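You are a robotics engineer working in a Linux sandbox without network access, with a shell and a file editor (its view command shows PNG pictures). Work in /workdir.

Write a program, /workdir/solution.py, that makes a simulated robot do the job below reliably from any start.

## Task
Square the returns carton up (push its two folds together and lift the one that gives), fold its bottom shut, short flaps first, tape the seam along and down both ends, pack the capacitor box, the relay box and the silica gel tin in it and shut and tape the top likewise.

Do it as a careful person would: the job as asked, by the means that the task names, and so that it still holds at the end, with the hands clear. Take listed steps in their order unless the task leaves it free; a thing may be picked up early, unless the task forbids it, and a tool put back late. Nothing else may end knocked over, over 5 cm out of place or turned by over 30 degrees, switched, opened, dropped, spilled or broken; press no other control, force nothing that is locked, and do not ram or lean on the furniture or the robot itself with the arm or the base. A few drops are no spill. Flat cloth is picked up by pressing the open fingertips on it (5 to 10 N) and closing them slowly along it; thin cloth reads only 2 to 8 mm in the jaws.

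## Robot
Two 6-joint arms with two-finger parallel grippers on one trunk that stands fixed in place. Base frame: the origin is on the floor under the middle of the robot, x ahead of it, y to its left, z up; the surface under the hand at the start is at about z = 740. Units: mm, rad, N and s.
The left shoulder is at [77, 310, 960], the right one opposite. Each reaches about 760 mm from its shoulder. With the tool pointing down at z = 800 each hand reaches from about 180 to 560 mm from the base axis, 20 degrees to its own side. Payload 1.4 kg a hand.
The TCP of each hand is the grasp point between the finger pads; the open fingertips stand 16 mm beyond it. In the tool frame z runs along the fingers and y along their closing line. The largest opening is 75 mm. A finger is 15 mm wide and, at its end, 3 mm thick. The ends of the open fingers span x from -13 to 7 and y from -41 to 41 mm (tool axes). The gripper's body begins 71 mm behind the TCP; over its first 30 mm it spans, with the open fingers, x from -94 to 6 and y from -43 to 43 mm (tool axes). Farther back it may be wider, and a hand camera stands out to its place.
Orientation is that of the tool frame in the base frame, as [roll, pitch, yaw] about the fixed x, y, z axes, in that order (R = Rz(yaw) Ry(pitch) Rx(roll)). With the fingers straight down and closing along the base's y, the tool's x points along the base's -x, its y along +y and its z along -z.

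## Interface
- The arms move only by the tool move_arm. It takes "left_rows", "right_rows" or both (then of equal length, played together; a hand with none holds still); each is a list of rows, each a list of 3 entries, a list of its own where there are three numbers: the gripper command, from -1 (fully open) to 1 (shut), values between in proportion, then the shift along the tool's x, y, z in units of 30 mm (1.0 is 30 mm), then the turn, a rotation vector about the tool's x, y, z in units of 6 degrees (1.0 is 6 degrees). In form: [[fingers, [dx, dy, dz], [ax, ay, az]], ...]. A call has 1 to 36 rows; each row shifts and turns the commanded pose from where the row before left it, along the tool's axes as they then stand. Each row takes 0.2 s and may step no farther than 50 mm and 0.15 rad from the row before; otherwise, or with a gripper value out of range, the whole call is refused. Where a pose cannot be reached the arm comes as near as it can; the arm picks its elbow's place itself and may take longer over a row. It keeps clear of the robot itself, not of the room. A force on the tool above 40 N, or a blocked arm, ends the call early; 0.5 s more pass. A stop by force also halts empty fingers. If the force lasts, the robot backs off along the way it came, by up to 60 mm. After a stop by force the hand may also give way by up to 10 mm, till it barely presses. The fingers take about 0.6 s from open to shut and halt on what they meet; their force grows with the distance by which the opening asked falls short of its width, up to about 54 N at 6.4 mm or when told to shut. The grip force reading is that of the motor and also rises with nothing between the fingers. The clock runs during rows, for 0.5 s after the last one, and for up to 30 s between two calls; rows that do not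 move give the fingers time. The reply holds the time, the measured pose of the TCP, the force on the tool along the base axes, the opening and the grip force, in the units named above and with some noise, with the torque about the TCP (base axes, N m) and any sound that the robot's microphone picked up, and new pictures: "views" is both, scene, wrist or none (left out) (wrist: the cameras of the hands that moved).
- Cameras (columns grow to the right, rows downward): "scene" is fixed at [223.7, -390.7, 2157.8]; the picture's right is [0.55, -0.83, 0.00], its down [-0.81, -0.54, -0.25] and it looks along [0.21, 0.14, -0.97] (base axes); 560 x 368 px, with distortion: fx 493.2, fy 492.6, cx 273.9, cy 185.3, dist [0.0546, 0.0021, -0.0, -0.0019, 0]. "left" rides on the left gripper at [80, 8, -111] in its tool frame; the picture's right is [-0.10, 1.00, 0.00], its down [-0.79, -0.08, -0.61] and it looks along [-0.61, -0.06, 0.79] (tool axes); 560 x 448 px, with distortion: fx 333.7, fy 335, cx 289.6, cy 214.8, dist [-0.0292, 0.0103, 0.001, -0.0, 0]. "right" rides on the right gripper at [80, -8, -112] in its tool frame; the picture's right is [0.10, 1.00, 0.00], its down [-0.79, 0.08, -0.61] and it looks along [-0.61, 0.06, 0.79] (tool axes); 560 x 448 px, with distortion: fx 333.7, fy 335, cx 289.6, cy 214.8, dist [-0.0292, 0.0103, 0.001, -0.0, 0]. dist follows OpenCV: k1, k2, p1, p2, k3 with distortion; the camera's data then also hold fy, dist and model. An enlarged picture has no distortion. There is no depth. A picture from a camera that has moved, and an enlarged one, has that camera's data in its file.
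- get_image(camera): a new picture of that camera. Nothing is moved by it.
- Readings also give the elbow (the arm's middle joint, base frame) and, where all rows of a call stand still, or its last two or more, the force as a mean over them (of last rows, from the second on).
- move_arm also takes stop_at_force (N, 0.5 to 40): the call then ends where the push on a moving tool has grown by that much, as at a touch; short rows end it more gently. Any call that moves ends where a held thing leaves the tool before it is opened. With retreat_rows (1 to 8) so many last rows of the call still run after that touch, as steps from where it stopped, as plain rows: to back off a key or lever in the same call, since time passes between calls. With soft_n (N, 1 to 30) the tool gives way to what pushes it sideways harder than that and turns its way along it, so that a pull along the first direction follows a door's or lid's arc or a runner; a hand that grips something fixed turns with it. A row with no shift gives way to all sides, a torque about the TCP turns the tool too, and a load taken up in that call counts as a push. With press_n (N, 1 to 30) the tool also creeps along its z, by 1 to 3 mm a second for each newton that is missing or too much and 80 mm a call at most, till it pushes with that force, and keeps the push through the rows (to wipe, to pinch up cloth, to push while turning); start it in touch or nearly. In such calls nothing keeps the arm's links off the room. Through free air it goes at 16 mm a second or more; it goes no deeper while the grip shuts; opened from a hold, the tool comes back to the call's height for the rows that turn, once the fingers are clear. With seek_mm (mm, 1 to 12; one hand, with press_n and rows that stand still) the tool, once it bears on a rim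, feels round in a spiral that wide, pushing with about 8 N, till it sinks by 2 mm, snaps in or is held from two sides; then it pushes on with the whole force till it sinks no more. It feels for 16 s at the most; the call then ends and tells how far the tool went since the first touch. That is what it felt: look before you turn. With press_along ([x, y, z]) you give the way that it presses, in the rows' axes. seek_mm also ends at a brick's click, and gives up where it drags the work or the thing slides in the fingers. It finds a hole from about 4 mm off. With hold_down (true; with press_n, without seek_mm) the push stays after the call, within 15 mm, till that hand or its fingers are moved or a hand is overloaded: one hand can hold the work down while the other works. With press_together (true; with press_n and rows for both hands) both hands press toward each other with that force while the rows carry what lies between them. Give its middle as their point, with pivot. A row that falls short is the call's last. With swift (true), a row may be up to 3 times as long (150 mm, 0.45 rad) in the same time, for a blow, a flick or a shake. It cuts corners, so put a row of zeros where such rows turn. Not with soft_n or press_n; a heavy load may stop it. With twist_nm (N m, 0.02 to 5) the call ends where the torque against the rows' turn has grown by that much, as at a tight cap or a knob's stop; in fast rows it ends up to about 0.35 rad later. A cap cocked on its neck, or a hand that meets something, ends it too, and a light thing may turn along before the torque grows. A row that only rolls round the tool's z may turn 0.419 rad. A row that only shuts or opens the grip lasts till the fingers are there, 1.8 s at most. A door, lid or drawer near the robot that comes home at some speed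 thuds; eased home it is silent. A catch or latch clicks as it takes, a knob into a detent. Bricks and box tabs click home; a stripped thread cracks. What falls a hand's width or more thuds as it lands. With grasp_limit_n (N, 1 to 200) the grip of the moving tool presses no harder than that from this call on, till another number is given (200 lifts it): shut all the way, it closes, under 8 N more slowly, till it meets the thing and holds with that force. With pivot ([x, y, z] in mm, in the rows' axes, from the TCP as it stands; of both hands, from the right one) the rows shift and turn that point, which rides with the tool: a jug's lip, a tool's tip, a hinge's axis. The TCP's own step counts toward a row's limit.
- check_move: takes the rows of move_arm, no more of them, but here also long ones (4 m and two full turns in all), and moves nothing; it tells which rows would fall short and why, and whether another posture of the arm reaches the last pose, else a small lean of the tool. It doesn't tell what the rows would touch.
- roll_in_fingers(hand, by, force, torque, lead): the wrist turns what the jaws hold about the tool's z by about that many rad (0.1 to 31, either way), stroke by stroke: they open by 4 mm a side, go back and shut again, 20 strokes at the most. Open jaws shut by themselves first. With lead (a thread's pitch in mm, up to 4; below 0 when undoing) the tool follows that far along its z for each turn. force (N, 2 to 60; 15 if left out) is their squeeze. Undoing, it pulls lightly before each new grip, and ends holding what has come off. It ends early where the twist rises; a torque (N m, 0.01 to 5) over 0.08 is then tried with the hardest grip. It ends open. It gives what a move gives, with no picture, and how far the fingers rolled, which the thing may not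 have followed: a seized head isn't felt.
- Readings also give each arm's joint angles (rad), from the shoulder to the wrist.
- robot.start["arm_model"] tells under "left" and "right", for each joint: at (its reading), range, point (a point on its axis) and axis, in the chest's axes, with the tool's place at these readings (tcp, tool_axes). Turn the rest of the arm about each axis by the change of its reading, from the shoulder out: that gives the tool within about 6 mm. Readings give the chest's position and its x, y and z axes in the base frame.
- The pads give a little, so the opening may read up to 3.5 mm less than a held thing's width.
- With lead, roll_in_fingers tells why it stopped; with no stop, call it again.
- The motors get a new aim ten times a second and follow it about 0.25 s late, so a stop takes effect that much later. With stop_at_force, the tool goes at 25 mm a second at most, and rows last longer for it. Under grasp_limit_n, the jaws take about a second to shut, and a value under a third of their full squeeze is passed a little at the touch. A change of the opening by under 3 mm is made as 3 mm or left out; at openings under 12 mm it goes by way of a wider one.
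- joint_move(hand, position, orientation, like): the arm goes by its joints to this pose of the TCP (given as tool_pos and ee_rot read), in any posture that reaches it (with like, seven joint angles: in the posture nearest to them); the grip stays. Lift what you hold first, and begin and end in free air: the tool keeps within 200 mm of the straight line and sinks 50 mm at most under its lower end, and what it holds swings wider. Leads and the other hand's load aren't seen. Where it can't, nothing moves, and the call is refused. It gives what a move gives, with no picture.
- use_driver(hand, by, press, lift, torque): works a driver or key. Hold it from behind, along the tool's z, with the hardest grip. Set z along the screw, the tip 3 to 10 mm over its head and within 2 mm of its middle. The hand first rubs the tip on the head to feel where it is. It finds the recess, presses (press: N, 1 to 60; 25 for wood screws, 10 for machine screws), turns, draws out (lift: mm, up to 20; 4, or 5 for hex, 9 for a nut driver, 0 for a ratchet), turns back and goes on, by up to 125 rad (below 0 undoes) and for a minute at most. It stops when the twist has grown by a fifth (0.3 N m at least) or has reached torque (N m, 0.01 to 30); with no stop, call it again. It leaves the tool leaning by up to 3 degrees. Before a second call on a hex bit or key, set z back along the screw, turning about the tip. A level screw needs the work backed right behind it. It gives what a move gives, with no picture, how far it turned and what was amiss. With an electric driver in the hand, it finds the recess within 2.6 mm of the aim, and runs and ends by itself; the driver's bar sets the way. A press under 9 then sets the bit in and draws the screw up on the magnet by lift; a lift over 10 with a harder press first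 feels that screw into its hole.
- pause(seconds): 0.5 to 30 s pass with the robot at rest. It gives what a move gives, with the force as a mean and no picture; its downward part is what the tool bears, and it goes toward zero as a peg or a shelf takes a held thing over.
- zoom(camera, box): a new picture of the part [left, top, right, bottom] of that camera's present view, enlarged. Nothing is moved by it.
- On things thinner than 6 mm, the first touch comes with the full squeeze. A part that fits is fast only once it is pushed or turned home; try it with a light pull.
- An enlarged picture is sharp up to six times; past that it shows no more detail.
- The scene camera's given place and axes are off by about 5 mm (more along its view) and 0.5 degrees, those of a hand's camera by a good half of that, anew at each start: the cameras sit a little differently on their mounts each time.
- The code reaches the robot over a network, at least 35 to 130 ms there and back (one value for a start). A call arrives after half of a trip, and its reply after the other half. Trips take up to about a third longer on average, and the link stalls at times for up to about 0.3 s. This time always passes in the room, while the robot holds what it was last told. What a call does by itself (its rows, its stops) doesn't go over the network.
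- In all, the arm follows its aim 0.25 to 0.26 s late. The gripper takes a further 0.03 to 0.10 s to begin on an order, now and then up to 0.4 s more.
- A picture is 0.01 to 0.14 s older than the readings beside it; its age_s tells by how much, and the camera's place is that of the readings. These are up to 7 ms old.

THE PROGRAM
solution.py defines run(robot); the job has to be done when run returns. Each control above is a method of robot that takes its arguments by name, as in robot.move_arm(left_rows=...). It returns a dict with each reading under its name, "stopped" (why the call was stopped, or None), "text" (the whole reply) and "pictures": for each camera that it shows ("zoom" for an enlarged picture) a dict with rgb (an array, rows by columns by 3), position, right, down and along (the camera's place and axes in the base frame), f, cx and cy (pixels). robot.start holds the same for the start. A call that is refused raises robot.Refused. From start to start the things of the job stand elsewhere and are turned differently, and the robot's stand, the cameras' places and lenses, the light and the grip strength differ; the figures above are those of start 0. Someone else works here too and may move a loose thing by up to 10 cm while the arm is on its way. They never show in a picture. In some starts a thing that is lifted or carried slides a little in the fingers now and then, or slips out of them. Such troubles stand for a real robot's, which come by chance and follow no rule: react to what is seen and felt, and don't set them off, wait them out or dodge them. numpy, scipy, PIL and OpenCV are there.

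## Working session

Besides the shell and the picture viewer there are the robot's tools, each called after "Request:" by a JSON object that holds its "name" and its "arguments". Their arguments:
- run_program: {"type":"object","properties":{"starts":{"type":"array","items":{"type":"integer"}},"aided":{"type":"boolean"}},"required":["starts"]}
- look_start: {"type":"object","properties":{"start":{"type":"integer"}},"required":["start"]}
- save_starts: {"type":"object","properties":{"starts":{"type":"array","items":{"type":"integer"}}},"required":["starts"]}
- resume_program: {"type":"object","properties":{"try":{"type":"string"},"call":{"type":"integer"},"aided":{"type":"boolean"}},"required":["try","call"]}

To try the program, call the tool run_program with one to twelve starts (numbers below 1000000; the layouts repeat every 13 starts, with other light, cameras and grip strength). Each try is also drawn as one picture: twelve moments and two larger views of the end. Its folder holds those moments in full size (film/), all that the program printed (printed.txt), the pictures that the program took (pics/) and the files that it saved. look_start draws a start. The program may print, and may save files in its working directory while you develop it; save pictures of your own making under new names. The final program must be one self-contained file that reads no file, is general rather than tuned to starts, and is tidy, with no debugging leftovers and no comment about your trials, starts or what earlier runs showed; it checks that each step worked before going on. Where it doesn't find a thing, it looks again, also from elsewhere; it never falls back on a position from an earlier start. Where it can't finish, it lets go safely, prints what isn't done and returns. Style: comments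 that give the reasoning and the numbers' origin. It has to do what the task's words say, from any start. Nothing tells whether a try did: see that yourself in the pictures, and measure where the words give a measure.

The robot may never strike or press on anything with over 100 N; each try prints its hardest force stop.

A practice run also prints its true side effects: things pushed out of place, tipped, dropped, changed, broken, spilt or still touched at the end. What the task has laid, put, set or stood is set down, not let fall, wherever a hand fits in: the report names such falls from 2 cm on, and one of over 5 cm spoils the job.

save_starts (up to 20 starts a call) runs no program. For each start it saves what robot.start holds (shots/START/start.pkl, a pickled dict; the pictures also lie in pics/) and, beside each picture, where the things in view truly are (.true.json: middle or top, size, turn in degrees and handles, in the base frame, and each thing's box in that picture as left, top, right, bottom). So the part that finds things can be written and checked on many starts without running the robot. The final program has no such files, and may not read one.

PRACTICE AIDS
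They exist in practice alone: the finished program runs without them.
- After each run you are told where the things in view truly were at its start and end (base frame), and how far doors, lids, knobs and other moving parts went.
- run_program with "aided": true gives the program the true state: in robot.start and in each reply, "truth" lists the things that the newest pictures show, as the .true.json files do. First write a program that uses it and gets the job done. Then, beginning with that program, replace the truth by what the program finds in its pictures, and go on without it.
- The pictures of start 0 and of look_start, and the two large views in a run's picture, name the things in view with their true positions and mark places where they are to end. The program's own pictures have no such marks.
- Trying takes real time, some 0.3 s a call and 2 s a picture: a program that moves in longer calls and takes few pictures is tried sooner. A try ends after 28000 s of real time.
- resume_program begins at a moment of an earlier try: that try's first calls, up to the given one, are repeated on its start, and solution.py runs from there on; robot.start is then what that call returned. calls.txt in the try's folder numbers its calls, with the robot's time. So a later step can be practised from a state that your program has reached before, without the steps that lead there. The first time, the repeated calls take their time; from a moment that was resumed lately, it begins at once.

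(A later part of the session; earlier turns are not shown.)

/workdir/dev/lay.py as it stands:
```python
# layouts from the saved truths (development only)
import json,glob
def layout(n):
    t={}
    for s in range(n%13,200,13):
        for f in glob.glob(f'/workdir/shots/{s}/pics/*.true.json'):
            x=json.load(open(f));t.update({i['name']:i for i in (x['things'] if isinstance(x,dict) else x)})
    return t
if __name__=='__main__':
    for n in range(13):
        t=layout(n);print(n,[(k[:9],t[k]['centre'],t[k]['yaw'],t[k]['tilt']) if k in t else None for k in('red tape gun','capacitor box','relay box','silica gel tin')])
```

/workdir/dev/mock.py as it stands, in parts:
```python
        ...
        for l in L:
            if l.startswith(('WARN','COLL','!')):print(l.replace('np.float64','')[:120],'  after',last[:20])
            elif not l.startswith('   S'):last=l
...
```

```bash
cd /workdir && cat src/f_job.py src/j_job.py
```

```text
# ----------------------------------------------------------------------------- the job
# Places (x, y, yaw) where both hands reach all round the carton, for folding and packing and for
# taping. The best comes first; the others lie ever farther to the right, away from the goods.
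FOLD_SPOTS = np.linspace((450, -190, 5), (420, -265, -1), 16)
TAPE_SPOTS = np.linspace((450, -180, 39), (385, -245, 39), 14)
# The wrist can only hold the gun upright if it has taken it with the camera toward the head,
# and for that the gun has to lie like this.
GUN_READY, TAPING = Gun(430, -530, 50), Grasp(15, 1)
# Where a gun that has fallen plate up is turned over: its head points away from the shoulder.
GUN_UPSIDE_DOWN = Gun(480, -540, -20, -1)


class Bench:
    """What is known about the things on the table, and the ways to look at and shift the carton."""

    def __init__(self, robot):
        self.arms = Arms(robot)
        self.eyes = Eyes(self.arms)
        self.carton = self.table = self.gun = self.gun_home = None
        self.goods = {}  # those still on the table, by name; None for one that has not been found
        self.held = {}  # hand: the thing as it lay when it was picked up, and the hand's hold on it
        self.trial = 0  # how often the present step has failed
        self.missed = 0 * Z  # where a hand last looked for a thing in vain

    @staticmethod
    def expect(condition, trouble):
        if not condition:
            raise Trouble(trouble)

    def confirm(self, seen, where, name):
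        """A hand that does not see what it is about to take has it looked for anew.
        If it is then found in the same place, it was only glare that hid it."""
        again, self.missed = np.linalg.norm(where - self.missed) < 15, where * (not seen)
        self.expect(seen or again, "the %s is not where it was" % name)

    def others(self):
        """All that stands on the table besides the carton, as boxes."""
        things = [thing for thing in (self.gun, *self.goods.values()) if thing]
        held = [thing for thing, _ in self.held.values()]
        return self.table.tall + [b for thing in things if thing not in held for b in thing.boxes()]

    def boxes(self):
        return self.others() + self.carton.boxes()

    def gap(self, points):
        """How far places on the table are from all else that is on it."""
        level = points * vec(1, 1, 0) + (TABLE_Z + 20) * Z
        return np.minimum(self.table.gap(points), box_gaps((level, 0), self.others()))

    def survey(self):
        """The joints' errors put a fingertip off by up to 3 cm, and the scene camera's a thing by up to 2 cm.
        The flat carton, seen by all three cameras, tells both. Then the other things are looked for."""
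        arms, eyes = self.arms, self.eyes
        unknown = [box((500, 0, TABLE_Z), (700, 1600, 160)), box((850, -100, 880), (400, 800, 280))]
        in_use = grid(np.arange(260, 720, 50), np.arange(-720, 350, 50))
        eyes.make_way(in_use, unknown)
        eyes.cast = eyes.cast + colour_cast(eyes.view())
        flat = eyes.flat()
        shots = {hand: eyes.shots(hand, flat, unknown) for hand in HANDS}
        eyes.make_way(in_use, unknown)
        self.expect(eyes.flat().off(flat) < 8, "the carton has been moved")
        errors, self.carton, misfit = fit_joints(shots, flat)
        self.expect(misfit < 2.5, "the hands' pictures of the carton do not agree")
        eyes.shift = eyes.shift + self.carton.middle - flat.middle
        for hand in HANDS:
            arms.correct(hand, errors[hand])
        view = eyes.view()
        self.table = Table(view, self.carton)
        for name in ("relay box", "capacitor box", "silica gel tin"):
            self.goods[name] = self.spot_good(view, name)
        self.find_gun()

    def spot_good(self, view, name):
        floor = box((self.table.near - 200, 0, TABLE_Z + 45), (400, 1600, 2))  # glare on it can pass for a white box
        return self.eyes.good(view, name, self.boxes() + [floor])

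    def find_gun(self):
        """The scene camera may not take in the gun's corner of the table, so the right hand looks: first
        where the gun was, then farther out, where it may have fallen. Any glimpse of it is followed up."""
        places = (500, -560), (680, -560), (720, -400), (450, -690), (370, -520), (780, -680), (650, -200)
        spots = ([self.gun.centre] if self.gun else []) + [vec(x, y, TABLE_Z) for x, y in places]
        # Lying, the gun is 58 mm high. After a fall it may stand on its edge.
        boxes = self.boxes() + [box((600, -600, TABLE_Z), (700, 500, 130)), box((770, -580, TABLE_Z), (360, 500, 280))]

        def glimpses():
            for spot in spots:
                yield spot
                if spot is spots[1]:
                    gun, misfit = match_gun(self.eyes.view())
                    yield from [gun.centre] * int(misfit < 1)

        for spot in glimpses():
            for _ in range(3):
                spot = np.clip(spot, (280, -760, 0), (820, -150, 800))
                view = self.eyes.peer("right", spot, Z, boxes, (250, 350, 450))
                gun, misfit = match_gun(view)
                hub, handle = (view.sees(part).mean() > 0.45 for part in gun.outline())
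                if misfit < 0.4 and hub and handle and np.linalg.norm(gun.centre - spot) < 130:
                    self.gun = gun
                    return
                if misfit > 1:
                    break
                spot = gun.centre if hub else gun.at(Gun.HANDLE)
        raise Trouble("the tape gun is not to be found")

    def look(self, *other_states, **steps):
        """Finds the carton again, with the hands out of the way."""
        self.eyes.make_way(self.carton.outline(), self.boxes())
        carton, misfit, view = self.eyes.carton([self.carton, *other_states], self.others(), **steps)
        if misfit > 0.3:
            raise Trouble("the carton is not in the shape that it should have")
        self.carton = carton
        self.table.update(view, carton)
        return view

    def still_there(self, within=12):
        """Whether the carton is where it was, as far as the arms let it be seen."""
        view = self.eyes.about(self.carton, 45, self.others())
        seen, misfit = fit_outline(view, board_mask(view), self.carton, dict(x=6, y=6))
        return np.linalg.norm(seen.middle - self.carton.middle) < within and misfit < 0.5

    def placed(self, carton, spots):
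        """This carton at each of the spots, and well on the table."""
        return [carton.but(x=max(x, self.table.near + 110), y=y, yaw=yaw) for x, y, yaw in spots]

    def free_spot(self, carton, spots=FOLD_SPOTS, enough=20):
        return max(self.placed(carton, spots), key=lambda carton: min(self.gap(carton.rim()).min(), enough))

    @staticmethod
    def touches(carton):
        """Where fingertips may press the carton to shift it, in its own frame: (place, push,
        orientations of the hand), and the pairs of these that go together."""
        leans = list(itertools.product((0, -22, 22), (0, -25, 25)))
        if carton.skew < 35:  # anywhere on top of the flat carton, but well apart
            R = np.array([turn(X, a * DEG) @ turn(Y, b * DEG) @ down(heading) for a, b in leans for heading in range(0, 360, 45)])
            touches = [(vec(u, v, 10), -Z, R) for u in range(-160, 161, 80) for v in (-100, 0, 100)]
            return touches, [(i, j) for i, j in itertools.permutations(range(len(touches)), 2)
                             if np.linalg.norm(touches[i][0] - touches[j][0]) > 150]
        touches, half = [], vec(124, 89 if carton.pitch else 52, 0)
        for axis, along, sign in itertools.product((X, Y) if carton.pitch else (X,), (0, -0.4, 0.4, -0.75, 0.75), (-1, 1)):
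            inward = sign * axis
            # The fingers slant in toward the wall, so that only a tip touches it.
            slant, lean, heading = vec(*itertools.product((24, 38, 52), (0, -22, 22, -45, 45), range(0, 360, 30))).T
            R = turn(np.cross(inward, Z), slant * DEG) @ turn(inward, lean * DEG) @ down(heading)
            touches.append((half * (along * (X + Y - axis) - inward) + (carton.middle[2] - TABLE_Z + 15) * Z, inward, R))
        return touches, [(i, i ^ 1) for i in range(len(touches))]

    def shove_grips(self, way, tried):
        """The two touches that take the carton as far along a way as the arms can go, as
        {hand: (place, push, orientation)}, and that part of the way. Places that were tried in
        vain count for less."""
        arms, (touches, pairs) = self.arms, self.touches(way[0])
        stages = [(c, out, self.others() + c.boxes()) for c, out in ((way[0], 22), *((c, 0) for c in way))]

        def reach(hand, where, push, R):
            room, score = np.full(len(R), 16.0), np.zeros(len(R))
            for done, (c, out, boxes) in enumerate(stages):
                on = room > 4
                tool = c.frame @ R[on]
                p = c.at(*(where - out * push)) + 8 * Z - tool @ FINGERTIP
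                room[on] = np.minimum(room[on], arms.room(hand, p, tool, boxes, 1))
                score = np.where(room > 4, done + room / 20, score)
            # The flat side of a finger holds better on the board than its narrow edge does.
            pick = np.argmax(score - 0.5 * np.abs(R[:, :, 0] @ push) * (score > 0))
            return score[pick], (where, push, R[pick])

        plans, best = [], {hand: [reach(hand, *touch) for touch in touches] for hand in HANDS}
        for i, j in pairs:
            (a, left), (b, right) = best["left"][i], best["right"][j]
            vain = sum(np.allclose(left[0], where) for where in tried)
            off_middle = np.linalg.norm((left[0] + right[0])[:2]) / 2
            plans.append((min(a, b) * 0.4 ** vain - off_middle / 400, dict(left=left, right=right), way[:int(min(a, b))]))
        for _, grips, part in sorted(plans, key=lambda plan: -plan[0]):
            if len(part) > 1 and ball_gap(*(
                    arms.balls(h, inverse(h, *stack(tip(h, c.frame @ R, c.at(*where)) for c in part))[0], 1)
                    for h, (where, _, R) in grips.items())).min() > 25:
                return grips, part
        return None, []

    def plan_shove(self, goal, tried):
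        """Goes straight for the goal; where that gets nowhere, only slides or only turns."""
        now = self.carton
        for slide, spin in ((1, 1), (1, 0), (0, 1)):
            x, y, yaw = slide * (goal.x - now.x), slide * (goal.y - now.y), spin * wrap(goal.yaw - now.yaw)
            length = np.hypot(x, y) + 4 * abs(yaw)
            way = [now.moved(x=t * x, y=t * y, yaw=t * yaw) for t in np.linspace(0, 1, 2 + int(length / 35))]
            tightest = min(self.gap(now.rim()).min(), 0) - 8
            grips, way = self.shove_grips([*itertools.takewhile(lambda c: self.gap(c.rim()).min() > tightest, way)], tried)
            if way and length > 8:
                return grips, way
        raise Trouble("the hands cannot get at the carton to shift it")

    def both_bear(self, pushes, least):
        """Whether both hands push in these directions, with so much between them. The joints'
        friction shifts a few newtons from one reading to the other."""
        forces = [-self.arms.force(hand) @ push for hand, push in pushes.items()]
        return min(forces) > 1.5 and sum(forces) > least

    def slide(self, grips, way):
        """Takes the carton along a way with two fingertips, which press it with 7.5 N.
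        They hold on the board better than the board does on the mat."""
        arms, start = self.arms, way[0]
        flat, extra = start.skew < 35, {hand: 0 * Z for hand in HANDS}

        def poses(c, out=0.0, force=0.0):
            return {h: tip(h, c.frame @ R, c.at(*(where - out * push)) + extra[h], force * c.frame @ push)
                    for h, (where, push, R) in grips.items()}

        arms.travel(poses(start, 22), self.boxes(), dict(left=1, right=1))
        if not self.still_there():
            return
        for hand in HANDS if flat else ():
            level = start.at(*grips[hand][0])[2]
            extra[hand] = (arms.land(hand, level) - level) * Z
        arms.move(poses(start, 0 if flat else 4), poses(start, force=7.5), step=6, settle=3)
        if self.both_bear({h: start.frame @ push for h, (_, push, _) in grips.items()}, 7):
            offsets = {h: arms.point(h) - start.at(*where) for h, (where, _, _) in grips.items()}
            for self.carton in (*way, way[-1]):
                across = self.carton.frame @ unit(grips["left"][0] - grips["right"][0])
                if not arms.move(poses(self.carton, force=7.5), step=10, swing=0.05):
                    break
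                # The soft arms trail by a centimetre or two; that is made up for, but not against each other.
                short = {h: self.carton.at(*grips[h][0]) + offsets[h] - arms.point(h) for h in HANDS}
                for hand in HANDS:
                    change = short[hand] + across * (across @ (short[OTHER[hand]] - short[hand])) / 2
                    if flat:  # downward, a millimetre of the command makes about a newton
                        change[2] = arms.force(hand)[2] - 7.5
                    extra[hand] = np.clip(extra[hand] + 0.6 * change, -30, 30)
            arms.move(poses(self.carton, force=7.5), step=5)
        # The fingertips leave from where they are, so as not to take the carton along.
        for hand, (where, push, _) in grips.items():
            extra[hand] = arms.point(hand) - self.carton.at(*where)
        arms.move(poses(self.carton, 8), poses(self.carton, 28), step=8)

    def drag(self, hand, middle, radius, way, newtons):
        """A thing that the jaws cannot get at is drawn along a way by the fingertips, which press
        on its top within a radius of its middle."""
        arms, bearing = self.arms, bearing_of(hand, middle)

        def poses(option, up=0.0):
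            share, lean, roll = option
            return [tip(hand, down(bearing, lean, 0, roll), middle + share * radius * unit(way) + done * way + (height + up) * Z, -force * Z)
                    for done, height, force in ((0, 35, 0), (0, 0, 0), (0, 0, newtons), (1, 0, newtons), (1, 0, -5), (1, 40, -5))]

        options = itertools.product((0.5, 1), range(20, 81, 10), (90, -90, 45, -45, 0))
        option = arms.easiest(hand, options, lambda option: poses(option)[:2], self.boxes(), 1, 3)
        arms.travel({hand: poses(option)[0]}, self.boxes(), {hand: 1})
        up = arms.land(hand, middle[2], 60) - middle[2]
        arms.move(*[{hand: pose} for pose in (poses(option, up)[2:] if up > -18 else poses(option)[:1])], step=10)

    def shove(self, goal, will_do):
        """Slides the carton toward a goal, in as many goes as it takes until its place will do."""
        tried = []
        while not will_do(self.carton):
            if len(tried) > 5:
                raise Trouble("the carton could not be brought to where the hands can work on it")
            before = self.carton
            grips, way = self.plan_shove(goal, tried)
            self.slide(grips, way)
            self.look()
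            if self.carton.off(way[-1]) > 0.6 * before.off(way[-1]):
                tried.append(grips["left"][0])

    def stands_at(self, carton, spots):
        """Whether the carton is at one of the spots, more exactly so after a failure."""
        return min(map(carton.off, self.placed(carton, spots))) < (20 if self.trial else 28)

    def bring(self, spots):
        self.shove(self.free_spot(self.carton, spots), lambda carton: self.stands_at(carton, spots))


class Job(Folding, Taping, Packing):
    """The steps of the job, and what is done when one of them fails."""

    def steps(self):
        def shut(end):
            return [("fold the %s's short flaps" % end, self.fold_short_flaps),
                    ("fold the %s's far flap" % end, lambda: self.fold_long_flap(FAR)),
                    ("fold the %s's near flap" % end, lambda: self.fold_long_flap(NEAR)),
                    ("tape the %s" % end, self.tape)]

        return [("find the things", self.survey), ("open the carton", self.square_up), ("stand it up", self.stand_up),
                ("square it up", self.true_up), *shut("bottom"), ("turn it over", self.turn_over),
                *[("pack the " + name, lambda name=name: self.pack(name)) for name in Good.SIZES],
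                *shut("top"), ("put the tape gun back", self.return_gun)]

    def back_off(self, hand):
        """Takes a hand straight away from whatever it is near, by the way that frees it best."""
        arms = self.arms
        p, R = arms.pose(hand)
        ways = [length * way for length in (0, 60, 120, 200) for way in (Z, -R[:, 2], unit(Z - R[:, 2]))]

        def worth(by):
            q, spare = inverse(hand, *stack((p + t * by, R) for t in (0.25, 0.5, 0.75, 1)))
            gaps = arm_gaps(hand, arms.balls(hand, q), self.boxes()).min(-1)
            return min(gaps[-1], 25) + min(gaps.min(), 0) + 1000 * min(spare.min() - 0.02, 0) - 0.02 * np.linalg.norm(by)

        arms.move({hand: (p, R)}, step=10)
        arms.move({hand: (p + max(ways, key=worth), R)}, step=10, stop_at_force=15)

    def let_go(self):
        """Frees both hands. What they carry is set down where it was picked up."""
        arms = self.arms
        arms.wait(1.5)  # jaws that have lost their hold take a second to shut
        arms.unsure.update(HANDS)
        for hand in HANDS:
            if hand in self.held and arms.width(hand) < 10:
                del self.held[hand]
                arms.load[hand] = NOTHING
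        for hand in sorted(HANDS, key=lambda hand: hand not in self.held):
            if hand not in self.held and arms.grip[hand] > 0 and arms.width(hand) > 1:
                arms.fingers({hand: max(0.6 - arms.width(hand) / 37.5, -1)})
            self.back_off(hand)
        for hand, (thing, hold) in list(self.held.items()):
            arms.travel({hand: thing.pose(hold, 40)}, self.boxes(), step=25)
            if isinstance(thing, Gun):
                self.put_gun(thing, hold)
            else:
                self.put_good(hand, thing, hold, [thing.pose(hold, 70)])

    def recover(self):
        """Finds out anew where the carton and the gun are."""
        carton = self.carton
        if carton.flaps == carton.under == OPEN and carton.skew > 35:
            self.look(carton.but(pitch=0), carton.but(pitch=90), carton.but(pitch=0, skew=2), skew=8)
        elif carton.skew > 35 and SHUT not in (carton.flaps, carton.under):
            self.look(skew=5)
        else:
            self.look()
        self.find_gun()

    def attempt(self, name, step):
        for self.trial in (0, 1, 2, 3, 4, 4, 4):
            try:
                if self.trial and self.gun:
                    self.let_go()
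                    self.recover()
                step()
                return True
            except (Trouble, self.arms.robot.Refused) as trouble:
                print("Trying to %s: %s." % (name, trouble))
        return False

    def stand_back(self):
        if self.gun:
            self.let_go()
            self.eyes.make_way(self.carton.outline(), self.boxes())


def run(robot):
    job = Job(robot)
    steps = job.steps()
    undone = [name for name, _ in itertools.dropwhile(lambda step: job.attempt(*step), steps)]
    job.attempt("stand back", job.stand_back)
    print("Not done: %s." % ", ".join(undone) if undone else "The carton is packed and taped.")
```

```bash
cd /workdir && ls -la /tmp/mock160/out.txt /tmp/mock157/out.txt; tail -20 /tmp/mock160/out.txt | cut -c1-220; tail -5 /tmp/mock_160.log | cut -c1-200; cat dev/har.py | head -90
```

```text
-rw-r--r-- 1 agent agent 26952 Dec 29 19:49 /tmp/mock157/out.txt
-rw-r--r-- 1 agent agent  7993 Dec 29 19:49 /tmp/mock160/out.txt
  back_off:29 t=352 | l [ 388  212 1037] e=[0 0 0] F=[ 0 -2 -1] w=45.00000000000001
  back_off:30 STOP t=353 | l [ 388  212 1037] e=[0 0 0] F=[ 0 -2 -1] w=45.00000000000001
  back_off:29 t=354 | r [ 261 -469  982] e=[0 0 0] F=[ 0  2 -3] w=48.0
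  back_off:30 STOP t=355 | r [ 261 -469  982] e=[0 0 0] F=[ 0  2 -3] w=48.0
  look t=355 C(428,-245,y1,p90,s90)
      gun G(444,-698,y10) 1
Trying to tape the bottom: the hands cannot get at the carton to shift it.
  back_off:29 t=356 | l [ 388  212 1037] e=[0 0 0] F=[ 0 -2 -1] w=45.00000000000001
  back_off:30 STOP t=357 | l [ 388  212 1037] e=[0 0 0] F=[ 0 -2 -1] w=45.00000000000001
  back_off:29 t=358 | r [ 261 -469  982] e=[0 0 0] F=[ 0  2 -3] w=48.0
  back_off:30 STOP t=359 | r [ 261 -469  982] e=[0 0 0] F=[ 0  2 -3] w=48.0
  look t=359 C(428,-245,y1,p90,s90)
      gun G(444,-698,y10) 1
Trying to tape the bottom: the hands cannot get at the carton to shift it.
GAVE UP tape the bottom
  back_off:29 t=359 | l [ 388  212 1037] e=[0 0 0] F=[ 0 -2 -1] w=45.00000000000001
  back_off:30 STOP t=360 | l [ 388  212 1037] e=[0 0 0] F=[ 0 -2 -1] w=45.00000000000001
  back_off:29 t=361 | r [ 261 -469  982] e=[0 0 0] F=[ 0  2 -3] w=48.0
  back_off:30 STOP t=362 | r [ 261 -469  982] e=[0 0 0] F=[ 0  2 -3] w=48.0
END t=362
WARN reach left -0.01 [-55.5  54.1  31.6  67.1  43.4 -85.2]   after   take_flaps:133 t=2
WARN reach left -0.01 [-55.5  54.1  31.6  67.1  43.4 -85.2]   after   twist:178 t=211 | 
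mock end   back_off:30 STOP t=362 | r [
# development harness for the real program: logging, pictures, truth comparison, checkpoints
from dbg import *
import dbg,time,traceback
from lay import layout
class Counter:
    def __init__(s,robot,n=0):s.robot,s.n,s.start=robot,n,robot.start;s.Refused=getattr(robot,'Refused',RuntimeError)
    def __getattr__(s,k):
        f=getattr(s.robot,k)
        def g(**a):s.n+=1;return f(**a)
        return g
WATCH=set();J=[None];NP=[0];VERB=[1]
def pic(view,name,things=(),marks=()):
    im=view.rgb[:,:,::-1].copy()
    if view.hidden.any():
        m=view.hidden.astype(np.uint8);im[cv2.dilate(m,np.ones((3,3)))>m]=(255,255,0)
    for th in things:
        m=view.drawn(th.outline() if hasattr(th,'outline') else [th.top+th.rim()[0]]);im[cv2.dilate(m,np.ones((3,3)))>m]=(255,0,0)
    for p in marks:cv2.circle(im,np.int32(view.pixels(p)).tolist(),3,(0,0,255),-1)
    NP[0]+=1;f=f'v{NP[0]:03d}_{name}';cv2.imwrite(f+'.jpg',im);pickle.dump(view,open(f+'.pkl','wb'));return f
def desc(c):
    if isinstance(c,Carton):return f'C({c.x:.0f},{c.y:.0f},y{c.yaw:.0f},p{c.pitch:.0f},s{c.skew:.0f})'
    if isinstance(c,Gun):return f'G({c.x:.0f},{c.y:.0f},y{c.yaw:.0f})'
    if isinstance(c,Good):return f'{c.name[:3]}({np.round(c.top).astype(int)},y{c.yaw:.0f})'
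    return str(c)
def tstate(tag=''):
    a=J[0].arms
    if MOCK:return
    t=truth(a);o=[]
    for n,x in sorted(t.items()):
        if 'now' in x:
            if abs(x['now'])>=4 and n!='back wall' and not(n=='right wall' and 'left wall' in t):o.append(''.join(w[0] for w in n.replace('back','k').split()).upper()+f"={x['now']:.0f}")
        elif n=='carton':
            o.append(f"{np.array(x['centre']).astype(int)} y{x['yaw']+90:.0f} t{x['tilt']}")
            th=t['left wall']['now'] if 'left wall' in t else t['right wall']['now'] if 'right wall' in t else 180-t['back wall']['now'] if 'back wall' in t else 90
            u=turn(Z,x['yaw']*DEG)@X;v=np.cross(Z,u);c=vec(*x['centre'])
            if x['tilt']<20:o.append(f"mid={np.round(c+85*np.cos(th*DEG)*u)[:2]}")
            else:
                e=85*np.cos(th*DEG)*u+87*np.sin(th*DEG)*v;e2=85*np.cos(th*DEG)*u-87*np.sin(th*DEG)*v;m=J[0].carton.middle
                o.append(f"mid={np.round(min(c+e,c+e2,key=lambda p:np.linalg.norm((p-m)[:2])))[:2]}")
        elif n in Good.SIZES and (J[0].carton.under==SHUT or tag=='end'):o.append(f"{n[:3]}{np.array(x['centre']).astype(int)}y{x['yaw']:.0f}t{x['tilt']}")
        elif 'tape' in n and 'gun' not in n:o.append(str(x))
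        elif 'gun' in n and isinstance(J[0].held.get('right',[0])[0],Gun):o.append(f"gun{np.round((vec(*x['centre'])-J[0].carton.at(0,0,J[0].carton.top()))@J[0].carton.frame)} y{x['yaw']:.0f} t{x['tilt']}")
    if t:print('   T',tag,*o)
    return t
_fit=fit_outline;LAST=[None]
def fit2(view,mask,guess,steps):
    r=_fit(view,mask,guess,steps)
    if LAST[0] is not view:print('   fit',pic(view,'fit',[r[0]]),desc(r[0]),f'{r[1]:.3f}')
    LAST[0]=view;return r
dbg.fit_outline=fit2
_rim=match_rim
def rim2(view,guess,reach,*a,**k):
    r=_rim(view,guess,reach,*a,**k)
    if reach<200:print('   rim',pic(view,'rim',[r[0]]),desc(r[0]),f'{r[1]:.2f}')
    return r
dbg.match_rim=rim2
_sol=match_solid
def sol2(view,guess,*a):
    if MOCK:return guess,1.
    r=_sol(view,guess,*a);print('   solid',pic(view,'solid',[r[0]]),desc(guess),desc(r[0]),f'{r[1]:.2f}');return r
dbg.match_solid=sol2
def traced(cls,name,after=None):
    f=getattr(cls,name)
    def g(s,*a,**k):
        r=f(s,*a,**k)
        if after:after(s,r,a)
        return r
    setattr(cls,name,g)
if MOCK:
    Eyes.carton=lambda s,g,o,**k:(g[0].but(skew=float(os.environ.get('SK',70))) if g[0].skew==70 else g[0],0.,None);dbg.flap_angle=lambda v,c,s:c.flaps[s];dbg.pitch_of=lambda v,c:c.pitch;dbg.seam_taped=lambda *a:True;dbg.tape_along=lambda *a:[1];_r2=rim2;dbg.match_rim=lambda v,g,reach,*a:(g,1.) if reach==14 else _r2(v,g,reach,*a);traced(Bench,'survey',lambda s,r,a:setattr(Table,'update',lambda *a:None));Bench.still_there=lambda s:True;Eyes.off_seam=lambda s,c,r:(c,0);Job.mind_gun=lambda s:0;Job.mind_flaps=lambda *s:0;Bench.find_gun=lambda s:setattr(s,'gun',s.gun or Gun(496,-468,-12));_f2=fit2;dbg.fit_outline=lambda v,m,g,st:(g,0.) if isinstance(g,Gun) else _f2(v,m,g,st)
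traced(Bench,'look',lambda s,r,a:(print(f'  look t={s.arms.reading["clock"]:.0f}',desc(s.carton)),tstate()))
traced(Bench,'plan_shove',lambda s,r,a:print('  shove',desc(a[0]),'->',desc(r[1][-1]),[(g[0].round(),g[2][:,2].round(1)) for g in r[0].values()]))
dbg.DEBUG=lambda v,*m:pic(v,'tip',marks=m)
dbg.PINCH=PINCH=[30]
def SNAP(j,cam='scene',things=(),marks=(),r=260):
    if MOCK:return
    v=j.eyes.around(j.carton.at(0,0,180),r) if cam=='scene' else j.eyes.from_hand(cam)
    v.hidden[:]=False;print('   snap',pic(v,cam,things,marks));return v
dbg.SNAP=SNAP
def _mv(s,r,a):
    if sys._getframe(2).f_code.co_name=="go":return
    if VERB[0]:one(s,f'  {sys._getframe(2).f_code.co_name}:{sys._getframe(2).f_lineno}'+('' if r in(True,None) else ' STOP'),list(a[0]) if isinstance(a[0],dict) else HANDS)
    if VERB[0]>1 or sys._getframe(2).f_code.co_name in WATCH:tstate()
traced(Arms,'land',lambda s,r,a:print('   land',a[0],round(r)))
for n in('move','fingers'):traced(Arms,n,_mv)
import gt,re;Gun.side=1
def _go(s,r,a):
    o='';A=s.arms
    if not MOCK and 'go' in WATCH:
        t=truth(A);g=[x for n,x in t.items() if 'gun' in n]
```

```bash
cd /workdir && grep -vE "^  [a-z_<>]+:[0-9]+" /tmp/mock160/out.txt | head -40 | cut -c1-220 | sed 's/np.float64//g'; cat dev/mock.py | head -60; sed -n 90,140p dev/har.py
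```

```text
resumed /workdir/runs/112_start160/ck_2.pkl 0.0 177.3
== 2 stand it up call=92 t=177 real=0 cpu=0
   grip take_flaps {'right': (2, -25, 15, -1, -15)}
  look t=200 C(427,-230,y2,p90,s70)
== 3 square it up call=101 t=200 real=2 cpu=3
   grip take_flaps {'left': (3, 0, -45, -1, -24), 'right': (1, 0, 30, 1, 0)}
WARN reach left -0.01 [-55.5  54.1  31.6  67.1  43.4 -85.2]
WARN reach left -0.01 [-55.5  54.1  31.6  67.1  43.4 -85.2]
  look t=219 C(428,-245,y1,p90,s90)
== 4 fold the bottom's short flaps call=110 t=219 real=5 cpu=5
   grip take_flaps {'right': (0, 0, -15, 1, -8)}
  look t=244 C(428,-245,y1,p90,s90)
  look t=265 C(428,-245,y1,p90,s90)
      folded 3 75
      folded 1 75
== 5 fold the bottom's far flap call=125 t=265 real=9 cpu=10
   grip take_flaps {'left': (2, 103, -74, -1)}
  look t=304 C(428,-245,y1,p90,s90)
      folded 2 52
== 6 fold the bottom's near flap call=141 t=304 real=13 cpu=13
   grip take_flaps {'left': (0, -103, 74, 1)}
  look t=333 C(428,-245,y1,p90,s90)
      folded 0 52
== 7 tape the bottom call=154 t=333 real=16 cpu=17
Trying to tape the bottom: the hands cannot get at the carton to shift it.
  look t=338 C(428,-245,y1,p90,s90)
      gun G(444,-698,y10) 1
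Trying to tape the bottom: the hands cannot get at the carton to shift it.
  look t=343 C(428,-245,y1,p90,s90)
      gun G(444,-698,y10) 1
Trying to tape the bottom: the hands cannot get at the carton to shift it.
  look t=348 C(428,-245,y1,p90,s90)
      gun G(444,-698,y10) 1
Trying to tape the bottom: the hands cannot get at the carton to shift it.
  look t=351 C(428,-245,y1,p90,s90)
      gun G(444,-698,y10) 1
Trying to tape the bottom: the hands cannot get at the carton to shift it.
  look t=355 C(428,-245,y1,p90,s90)
      gun G(444,-698,y10) 1
Trying to tape the bottom: the hands cannot get at the carton to shift it.
import sys,pickle,os,glob,importlib.util
sys.path.insert(0,'/workdir/dev')
import lib
from lib import *
class Mock:
    """kinematic stand-in: catches reach and collision warnings before a real try"""
    def __init__(s,start,run=None,clock=None):
        s.start=pickle.load(open(f'/workdir/shots/{start}/start.pkl','rb'))
        import json
        s.truth=json.load(open(f'/workdir/shots/{start}/pics/000_scene.true.json'))
        if isinstance(s.truth,dict):s.truth=s.truth['things']
        for t in s.truth:
            if t['name'].endswith('left wall'):t['now']=10
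        if run:
            f=open(glob.glob(f'/workdir/runs/{run:03d}_*')[0]+'/log.pkl','rb')
            try:
                while True:
                    r=pickle.load(f)[-1]
                    if r['clock']<=clock+.3:s.start.update(r)
            except EOFError:pass
        s.r={k:v for k,v in s.start.items() if k!='pictures'};s.r['text']='';s.r['stopped']=None
    def move_arm(s,**k):
        r=dict(s.r);r['stopped']='force' if 'stop_at_force' in k else None
        for h in H:
            p=A(*r[h+'_tool_pos']);R=Ro.from_euler('xyz',r[h+'_ee_rot']).as_matrix()
            rows=k.get(h+'_rows',[])
            if 'stop_at_force' in k:rows=rows[:len(rows)//2]
            for g,d,a in rows:
                assert np.linalg.norm(d)*30<=50 and np.linalg.norm(a)*6*D<=.15,(d,a)
                p=p+R@A(*d)*30;R=R@Ro.from_rotvec(A(*a)*6*D).as_matrix()
            if rows:r[h+'_grip_width']=max(37.5*(1-g),float(os.environ.get('W',3)))
            r[h+'_tool_pos']=p;r[h+'_ee_rot']=Ro.from_matrix(R).as_euler('xyz')
        r['clock']+=.5+.2*max(len(k.get(h+'_rows',[])) for h in H);s.r=r;return r
    def check_move(s,**k):return {'truth':s.truth,'text':''}
    def pause(s,**k):return s.r
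    def get_image(s,camera):return {'pictures':{camera:s.start['pictures'][camera]}}
    def zoom(s,camera,box):return {'pictures':{'zoom':s.start['pictures'][camera]}}
    def joint_move(s,hand,position,orientation,**k):
        s.r=dict(s.r);s.r[hand+'_tool_pos']=position;s.r[hand+'_ee_rot']=orientation;return s.r
if __name__=='__main__':
    d='/tmp/mock'+os.environ.get('M','');os.makedirs(d,exist_ok=True);os.chdir(d)
    sp=importlib.util.spec_from_file_location('sol','/workdir/solution.py');m=importlib.util.module_from_spec(sp);sp.loader.exec_module(m)
    a=sys.argv[1:]
    try:m.run(Mock(int(a[0]),*([int(a[1]),float(a[2])] if len(a)>1 else [])))
    finally:
        sys.stdout=sys.__stdout__;L=open('out.txt').read().split('\n');last=''
        for l in L:
            if l.startswith(('WARN','COLL','!')):print(l.replace('np.float64','')[:120],'  after',last[:20])
            elif not l.startswith('   S'):last=l
        print('mock end',L[-3][:30] if len(L)>2 else '')
        t=truth(A);g=[x for n,x in t.items() if 'gun' in n]
        if g and 'carton' in t:o=gt.line(g[0],t['carton'],{n:x['now'] for n,x in t.items() if 'now' in x},*A.pose('right'),s.carton.middle,s.carton.yaw,TAPING.axes,TAPING.at)
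    I=lambda v:str(np.round(v).astype(int).tolist()).replace(' ','')
    print('     @',I(a[-1][:3]),'sh',I(r),'F',I(A.force('right')@s.carton.frame+4.5*Z),'t',I(s.trim),'e',I(s.error),'rip',A.sounds.count('rip'),re.sub(r'\[ +','[',re.sub(' +',' ',o)))
traced(Strip,'go',_go)
def find_ck(st):
    best=None
    for f in glob.glob('/workdir/runs/*/ck_*.idx'):
        v=np.loadtxt(f);d=abs(v[0]-st['clock'])*.3+np.abs(v[1:]-np.r_[st['left_tool_pos'],st['right_tool_pos']]).max()
        if best is None or d<best[0]:best=d,f
    print('ck',best);return best[1][:-3]+'pkl'
def go(robot,verb=1,first=None,last=None,extra=()):
    """runs the job's steps with checkpoints; resumes at the checkpoint named in dev/resume.txt"""
    quiet();VERB[0]=verb;r=Counter(robot);k0=0
    if robot.start['clock']>1 or MOCK and os.environ.get('CK'):
        f=os.environ.get('CK') or find_ck(robot.start)
        job,r.n,k0,NP[0]=pickle.load(open(f,'rb'));JOINT_ERRORS.update(job.__dict__.get('JE',{}));job.arms.robot=r;print('resumed',f,robot.start['clock'],job.arms.reading['clock'])
        for k,v in dict(held={},trial=0,gun_home=None,missed=0*Z).items():job.__dict__.setdefault(k,v)
        job.arms.__dict__.setdefault('unsure',set());job.table.__dict__.setdefault('near',MAP[job.table.edge,0,0])
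        if MOCK:robot.r=dict(job.arms.reading);Table.update=lambda *a:None
    else:job=Job(r)
    J[0]=job;t0=time.time()
    for i,(name,f) in enumerate(job.steps()):
        if i<(k0 if first is None else first):continue
        if i:
            job.JE=dict(JOINT_ERRORS);job.arms.robot=None;rd=job.arms.reading;job.arms.reading={k:v for k,v in rd.items() if k not in('pictures','truth')}
            pickle.dump((job,r.n,i,NP[0]),open(f'ck_{i}.pkl','wb'));job.arms.robot=r
            np.savetxt(f'ck_{i}.idx',np.r_[rd['clock'],rd['left_tool_pos'],rd['right_tool_pos']])
        if last is not None and i>last:break
        print(f'== {i} {name} call={r.n} t={job.arms.reading["clock"]:.0f} real={time.time()-t0:.0f} cpu={time.process_time():.0f}')
        try:ok=job.attempt(name,f)
        except Exception as e:
            print('FAILED',name,repr(e));traceback.print_exc(file=sys.stdout,limit=-3);ok=False
        if not ok:print('GAVE UP',name);tstate();job.attempt('stand back',job.stand_back);break
    else:job.stand_back();print('DONE')
    print('END t=%.0f'%job.arms.reading['clock']);tstate('end')

# ---- logs that used to be prints in the program
def _wrapf(name,after):
    f=getattr(dbg,name)
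    def g(*a,**k):
        r=f(*a,**k);after(r,a);return r
    setattr(dbg,name,g)
if MOCK:
    dbg.fit_joints=lambda shots,flat:(dict(left=vec(1,1,-1,-5,3,3)*DEG,right=vec(-1,0,1,4,-3,3)*DEG),flat,0)
    _exp=Bench.expect
    def _mexp(c,t):
        if not any(w in t for w in('finger came','lost its way','go flat','not stick','not in the hand','came down on','met a flap','not cover')):_exp(c,t)
    Bench.expect=staticmethod(_mexp);Bench.both_bear=lambda *a:True
    def _mpress(s,normal,newtons,station,pull=1.2):
        s.go((*station,-newtons*normal+pull*np.cross(normal,Y)));s.arms.sounds.append('rip');return station[0]>-140 or normal[2]==0
```

```bash
cd /workdir && cat src/h_taping.py
```

```text
class Strip:
    """Lays one strip of tape, with the gun in the right hand. Stations are (u, height, swing): the place of
    the roller's axis from the middle of the carton's top, and how far the handle leans to the left.
    The roller's radius is 12 mm."""
    ROLLER = TAPING.in_tool(Gun.ROLLER)
    WEIGHTS = (TAPING.in_tool(vec(15, -8, 0)), 4), (vec(-44, 0, -70), 4)  # the gun and the hand
    # Tape sticks within some 13 mm of the seam and from 4 N on. Where it does not, these are tried: (aside, harder).
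    SEARCH = (-10, 0.6), (10, 0.6), (-20, 1.0), (20, 1.0), (0, 1.6)

    def __init__(self, job, carton):
        self.job, self.arms, self.carton = job, job.arms, carton
        self.error = vec(0, 0, 0)  # where the roller is read to be, less where it is on the carton
        self.trim = self.free = vec(0, 0, 0)  # what the command needs beyond that; what it needs in free air
        self.begun = False

    def aim(self, u, height, swing):
        """Where the roller should be read to be. Pressed on the top, the gun yields sideways by 4 mm in the fingers."""
        return vec(u, np.interp(swing, (-8, 15), (0, 4.5)), height) + self.error

    def pose(self, u, height, swing, force=0 * X):
        carton = self.carton
        R = carton.frame @ turn(Y, -swing * DEG) @ np.c_[-Z, X, -Y] @ TAPING.axes
        where = carton.at(*(self.aim(u, height, swing) + self.trim + carton.top() * Z))
        return place("right", R, self.ROLLER, where, carton.frame @ force, self.WEIGHTS)

    def read(self):
        carton = self.carton
        return (self.arms.point("right", self.ROLLER) - carton.at(0, 0, carton.top())) @ carton.frame

    def go(self, *stations, step=8):
        """Gives by how much the roller falls short of the last station."""
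        self.arms.move(*[{"right": self.pose(*station)} for station in stations], step=step, settle=2)
        self.job.mind_gun()
        return self.aim(*stations[-1][:3]) - self.read()

    def lift(self, *stations, step=8):
        """Goes on through free air."""
        self.trim = vec(self.free[0], self.trim[1], self.free[2])
        self.go(*stations, step=step)

    def press(self, normal, newtons, station, pull=1.2):
        """Goes to a station on a face, against the tape's pull. The soft wrist trails and strays, which is made
        up for as it goes. Returns False if the roller has dropped off the face."""
        short = self.go((*station, -newtons * normal + pull * np.cross(normal, Y)))
        depth = short @ normal
        if depth > 10 and pull > 0:
            return False
        self.job.expect(np.abs(short).max() < 40, "the roller has lost its way on the carton")
        self.trim = np.clip(self.trim + vec(0.5, 0.8, 0.5) * (short - depth * normal), -25, 25)
        self.error -= 0.7 * depth * normal
        return True

    def roll(self, normal, newtons, stations):
        """Rolls along a face. While the tape sticks, it is heard to rip off the roll every 20 mm; where it falls
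        silent, the roller goes back and tries anew. Gives where the face ended under it, if it did."""
        sounds, search, aside, harder = self.arms.sounds, list(self.SEARCH), 0, 0
        heard, lost, i, mark = 0, 0, 1, self.read()
        while i < len(stations):
            rips, before = sounds.count("rip"), self.read()
            if not self.press(normal, newtons + harder, stations[i]):
                return before
            if sounds.count("rip") > rips:
                if i >= lost:
                    search, aside = list(self.SEARCH), 0
                heard, mark = i, self.read()
            elif np.linalg.norm(self.read() - mark) > 27 and search:
                by, harder = search.pop(0)
                lost, i = max(lost, i), max(heard - 1, 0)
                u, height, swing = stations[i]
                here = self.read() - self.error + 14 * normal
                self.lift((here[0], here[2], swing))
                self.error[1] += by - aside
                aside = by
                self.go((u + 14 * normal[0], height + 14 * normal[2], swing))
                self.touch_down(normal, newtons + harder, stations[i])
                mark = self.read()
            i += 1

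    def touch_down(self, normal, newtons, station):
        self.begun = True
        for share in (0.7, 1):
            self.press(normal, share * newtons, station, pull=0)

    def first_part(self, boxes):
        """Up the right end and along the seam to near its middle."""
        self.arms.travel({"right": self.pose(172, -66, -8)}, boxes)
        self.trim = self.free = self.go((172, -68, -8))
        self.carton, aside = self.job.eyes.off_seam(self.carton, self.arms.point("right", self.ROLLER))
        self.error[1] = self.read()[1] - aside
        self.job.expect(abs(self.error[1]) < 32, "the tape gun has turned in the fingers")
        self.go((146, -68, -8))
        # Much more than 5 N would push the carton from under the left hand.
        self.touch_down(X, 4.8, (136, -68, -8))
        self.roll(X, 4.8, [(136, height, -8) for height in range(-68, -7, 12)])
        self.trim[1] += 6  # the joints' friction now holds the roller back the other way
        self.lift((134, 10, -6, -2.5 * X), (126, 22, -3, -1.5 * X), (112, 23, 0, -1.2 * X))
        self.touch_down(Z, 5, (112, 12, 2))
        self.job.expect(self.roll(Z, 5, [(112, 12, 2)] + [(u, 12, 8) for u in (90, 68, 46, 25)]) is None, "the roller has left the carton")
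        self.press(Z, 6, (25, 12, 8), pull=-0.5)

    def second_part(self):
        """On along the seam and down the left end."""
        way = [(u, 12, np.interp(u, (-112, 0), (52, 12))) for u in (25, 0, -25, -50, -72, -94, *range(-112, -190, -10))]
        # The roller drops off the far edge when its axis is 4 to 14 mm beyond, which tells where that edge is.
        edge = self.roll(Z, 5, way)
        self.job.expect(edge is not None and abs(edge[0] + 129) < 50, "the roller has left the carton")
        self.error[0] = edge[0] + 129
        self.lift((-150, -6, 52, -1.2 * Z), (-142, -8, 52, -1.2 * Z))
        self.touch_down(-X, 4.6, (-136, -9, 52))
        self.roll(-X, 4.8, [(-136, height, 52) for height in (-9, -22, -34, -46, -58, -67)])

    def break_off(self):
        """Drawn away by some 10 cm, the tape snaps."""
        u, _, height = self.read() - self.error
        if u > 0:
            self.lift((u + 25, height + 20, 0), (u + 45, 45, 5), (250, 45, 12), step=12)
        else:
            self.lift((u - 34, height + 10 + 30 * (u > -125), 45), (-215, max(height, 0) + 10, 32), (-205, 55, 22), step=12)
        return u


class Taping(Bench):
    """Handles the tape gun."""

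    def take_gun(self, grasp, newtons=200):
        arms = self.arms
        arms.travel({"right": self.gun.pose(grasp, 70)}, self.boxes(), {"right": -0.6})
        view = self.eyes.from_hand("right")
        # The camera looks along the gun at a slant: glare bleaches it, and its height has to be fitted too.
        view.hidden |= view.rgb.min(-1) > 215
        gun, misfit = fit_outline(view, red_mask(view), self.gun, dict(x=4, y=4, yaw=2, up=3))
        seen = misfit < 0.45 and gun.near(self.gun, 45, 20)
        self.confirm(seen, self.gun.centre, "tape gun")
        self.gun = gun = gun.moved(up=np.clip(gun.centre[2] - TABLE_Z - 31, -2, 8)) if seen else self.gun
        self.gun_home = self.gun_home or gun
        arms.move({"right": gun.pose(grasp, 50)}, step=15)
        self.expect(arms.move({"right": gun.pose(grasp, 10)}, step=5, stop_at_force=14), "a finger came down on the tape gun")
        arms.move({"right": gun.pose(grasp)}, step=5)
        arms.fingers({"right": 1}, 4 if newtons > 20 else 7, grasp_limit_n=newtons)
        self.mind_gun()

    def lift_gun(self, grasp):
        self.take_gun(grasp)
        self.held["right"], self.arms.load["right"] = (self.gun, grasp), grasp.balls()
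        self.arms.move({"right": self.gun.pose(grasp, 28)}, step=8)
        self.mind_gun()

    def mind_gun(self):
        self.expect(17 < self.arms.width("right") < 27, "the tape gun is not in the hand")  # its handle is 21 mm thick

    def put_gun(self, gun, grasp):
        arms = self.arms
        arms.move({"right": gun.pose(grasp, -3)}, step=5)
        arms.fingers({"right": -0.6})
        self.held.pop("right", None)
        arms.load["right"], self.gun = NOTHING, gun
        arms.move({"right": gun.pose(grasp, 70)})

    def topple_gun(self):
        """A gun that stands on its edge is pushed over by its roll or its head, toward its place if the hand
        can get behind it. The fingertip rises as it pushes; else its friction would hold the gun down."""
        arms, gun = self.arms, self.gun
        across = gun.axes[:, 2] * np.sign(gun.axes[:, 2] @ (GUN_READY.centre - gun.centre))

        def poses(option):
            sign, along, heading, lean, roll = option
            R = down(bearing_of("right", gun.centre) + heading, lean, 0, roll)
            return [tip("right", R, gun.at(along * X) + sign * by * across + up * Z)
                    for by, up in ((-70, 90), (-70, 8), (-34, 8), (55, 62), (55, 100))]

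        options = itertools.product((1, -1), (40, 70, 100), (0, -25, 25, -50, 50), range(20, 71, 10), (0, 90, -90))
        way = poses(arms.easiest("right", options, lambda option: poses(option)[:2], self.boxes(), 1, 3))
        arms.travel({"right": way[0]}, self.boxes(), {"right": 1})
        arms.move(*[{"right": pose} for pose in way[1:]], step=6)

    def flip_gun(self):
        """Pinched lightly near the end of its handle, the gun pivots between the pads. It is raised until it
        hangs head down, and the hand swings over to its other side. There it grips hard and brings the gun down.
        If it has not swung all the way, its head lands first; so the grip is eased again for the last bit."""
        arms, before, after = self.arms, Grasp(20, -1, along=-104), Grasp(28, 1, along=-104)
        self.take_gun(before, 11)
        gun, goal = self.gun, Gun(GUN_READY.x, GUN_READY.y, GUN_READY.yaw, -self.gun.side)
        way = [(gun.at(before.at + vec(ahead, 0, up)), gun.axes @ Grasp(tilt, -1).axes)
               for ahead, up, tilt in ((15, 100, 25), (70, 200, 40), (160, 262, 60), (170, 275, 80))]
        arms.move(*[{"right": pose} for pose in way], step=12, swing=0.06, settle=5)
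        arms.fingers({"right": 1}, 4, grasp_limit_n=200)
        self.held["right"], arms.load["right"] = (goal, after), after.balls()
        self.mind_gun()
        arms.travel({"right": (goal.at(after.at + vec(100, 0, 190)), goal.pose(after)[1])}, self.boxes(), step=25)
        arms.move({"right": goal.pose(after, 30)}, step=8)
        arms.fingers({"right": 1}, 4, grasp_limit_n=16)
        self.mind_gun()
        self.put_gun(goal, after)

    def carry_gun(self, goal):
        """Moves the gun to a goal, lying on its side and just clear of the table. Where one grasp does not reach
        all the way, the gun is set down and taken anew. After a fall it may have to be drawn nearer or turned over."""
        options = vec(*itertools.product(range(-45, 46, 15), (-1, 1), range(-20, 21, 10)))
        for _ in range(9):
            gun = self.gun
            if isinstance(gun, GunOnEdge):
                self.topple_gun()
                self.find_gun()
                continue
            if gun.near(goal, 25, 10):
                return
            if gun.near(GUN_UPSIDE_DOWN, 25, 10):
                self.flip_gun()
                self.find_gun()
                continue
            # Where the plate is up, it covers the root of the handle.
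            grasps = [Grasp(*option, -62 if gun.side > 0 else -88) for option in options]
            way, boxes = gun.way_to(goal if gun.side > 0 else GUN_UPSIDE_DOWN), self.table.tall + self.carton.boxes()
            gaps = [box_gaps((place.at(Gun.BALLS[:, :3]), Gun.BALLS[:, 3]), boxes).min() for place in way]
            rooms = [self.arms.room("right", *stack(place.pose(grasp, up) for grasp in grasps), boxes + place.boxes()[:2], -0.6)
                     .clip(max=gap - min(gaps[0], 0) + 12) for place, gap in zip(way, gaps) for up in (0, 70)]
            rooms = np.minimum.accumulate(rooms)[1::2].clip(max=12)
            # The hand's camera sees the gun best when the fingers lean toward its head.
            worth = (rooms > 0) * (np.arange(len(way))[:, None] + 1) * 10 + rooms - np.abs(options - vec(25, -1, 0)) @ vec(0.05, 1, 0.2)
            last, best = np.unravel_index(worth.argmax(), worth.shape)
            if last and rooms[last, best] > 0:
                self.lift_gun(grasps[best])
                self.arms.move(*[{"right": place.pose(grasps[best], 28)} for place in self.gun.way_to(way[last])], step=15)
                self.mind_gun()
                self.put_gun(way[last], grasps[best])
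            else:
                way = GUN_READY.at(Gun.HUB) - gun.at(Gun.HUB)
                self.drag("right", gun.at(Gun.HUB), 38, way * min(1, 170 / np.linalg.norm(way)), 18)
                self.find_gun()
        raise Trouble("the tape gun cannot be brought to its place")

    def return_gun(self):
        self.carry_gun(self.gun_home)
        self.find_gun()
        self.expect(self.gun.near(self.gun_home, 32, 15), "the tape gun is not back in its place")

    def taped(self):
        """Whether tape covers the seam and runs down both ends. A full tail is 60 mm long;
        those of the top run into those of the bottom."""
        seam = seam_taped(self.look(), self.carton)
        tails = [self.eyes.tail(hand, self.carton, self.boxes()) for hand in HANDS]
        return seam and min(tails) > (94 if self.carton.under == SHUT else 50)

    def hold_down(self, place, orientations, grip, stations):
        """The left hand presses on the carton's top, through stations (height, force). It gives the poses
        that take it off again. The soft wrist gives way at a slant, so the command has to move along that
        slant while the force grows or wanes; else the fingertips would take the carton along."""
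        arms, carton = self.arms, self.carton

        def poses(R, top=carton.at(*place, carton.top()), stations=stations):
            return [tip("left", R, top + height * Z, -force * Z) for height, force in stations]

        R = arms.easiest("left", orientations, poses, [], grip, 5)
        return poses(R), lambda: poses(R, arms.point("left"), ((0, -6), (45, -6)))

    def tape(self):
        """The left hand presses the long flaps shut, astride the seam, while the right one tapes. Once the
        tape holds them, it leaves the seam to the roller and holds the carton down beside it."""
        arms, shut = self.arms, self.carton.flaps == SHUT
        if shut and self.taped():
            return
        self.bring(TAPE_SPOTS)
        self.carry_gun(GUN_READY)
        carton = self.carton
        stations = ((75, -9), (4, -9), (4, 20)) if shut else ((85, 0), (45, 0), (20, 6), (5, 16), (2, 20))
        astride, leave = self.hold_down((-35, 0), [down(carton.yaw - 90, lean) for lean in (44, 50, 56, 62)], -1, stations)
        arms.travel({"left": astride[0]}, self.boxes(), {"left": -0.25 if shut else -1})
        self.expect(self.still_there(), "the carton has been moved")
        arms.move(*[{"left": pose} for pose in astride[1:-1]], step=6)
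        arms.grip["left"] = -0.25  # nearer to the seam, the fingertips have more leverage
        arms.move({"left": astride[-1]}, step=3, settle=2)
        height = arms.point("left")[2] - TABLE_Z - carton.top()
        self.expect(-12 < height < 17 and self.still_there(20), "the flaps do not go flat")
        self.lift_gun(TAPING)
        strip, boxes = Strip(self, carton.but(flaps=SHUT)), self.others() + carton.but(flaps=SHUT).boxes()
        rips = arms.sounds.count("rip")
        try:
            strip.first_part(boxes)
            self.expect(arms.sounds.count("rip") > rips + 3, "the tape does not stick")
            self.carton = strip.carton
            orientations = [down(carton.yaw - 90, lean, -30) for lean in (38, 45, 52, 59)]
            beside, leave_beside = self.hold_down((-75, 66), orientations, 1, ((45, -9), (2, -9), (2, 17)))
            arms.move(*[{"left": pose} for pose in leave()], step=8)
            arms.fingers({"left": 1})
            leave = leave_beside
            arms.move(*[{"left": pose} for pose in beside], step=8, settle=2)
            strip.second_part()
        finally:
            # While the tape still joins the gun to the carton, the left hand must not let go.
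            at_left = strip.begun and arms.width("right") > 17 and strip.break_off() <= 0
            arms.move(*[{"left": pose} for pose in leave()], step=8)
            if at_left:
                self.eyes.make_way(carton.outline(), boxes, ["left"])
                strip.go((-120, 75, 22), (40, 70, 12), (190, 45, 12), step=25)
        arms.travel({"right": self.gun.pose(TAPING, 28)}, boxes)
        self.mind_gun()
        self.put_gun(self.gun, TAPING)
        self.expect(self.taped(), "the tape does not cover the seam and both ends")
```

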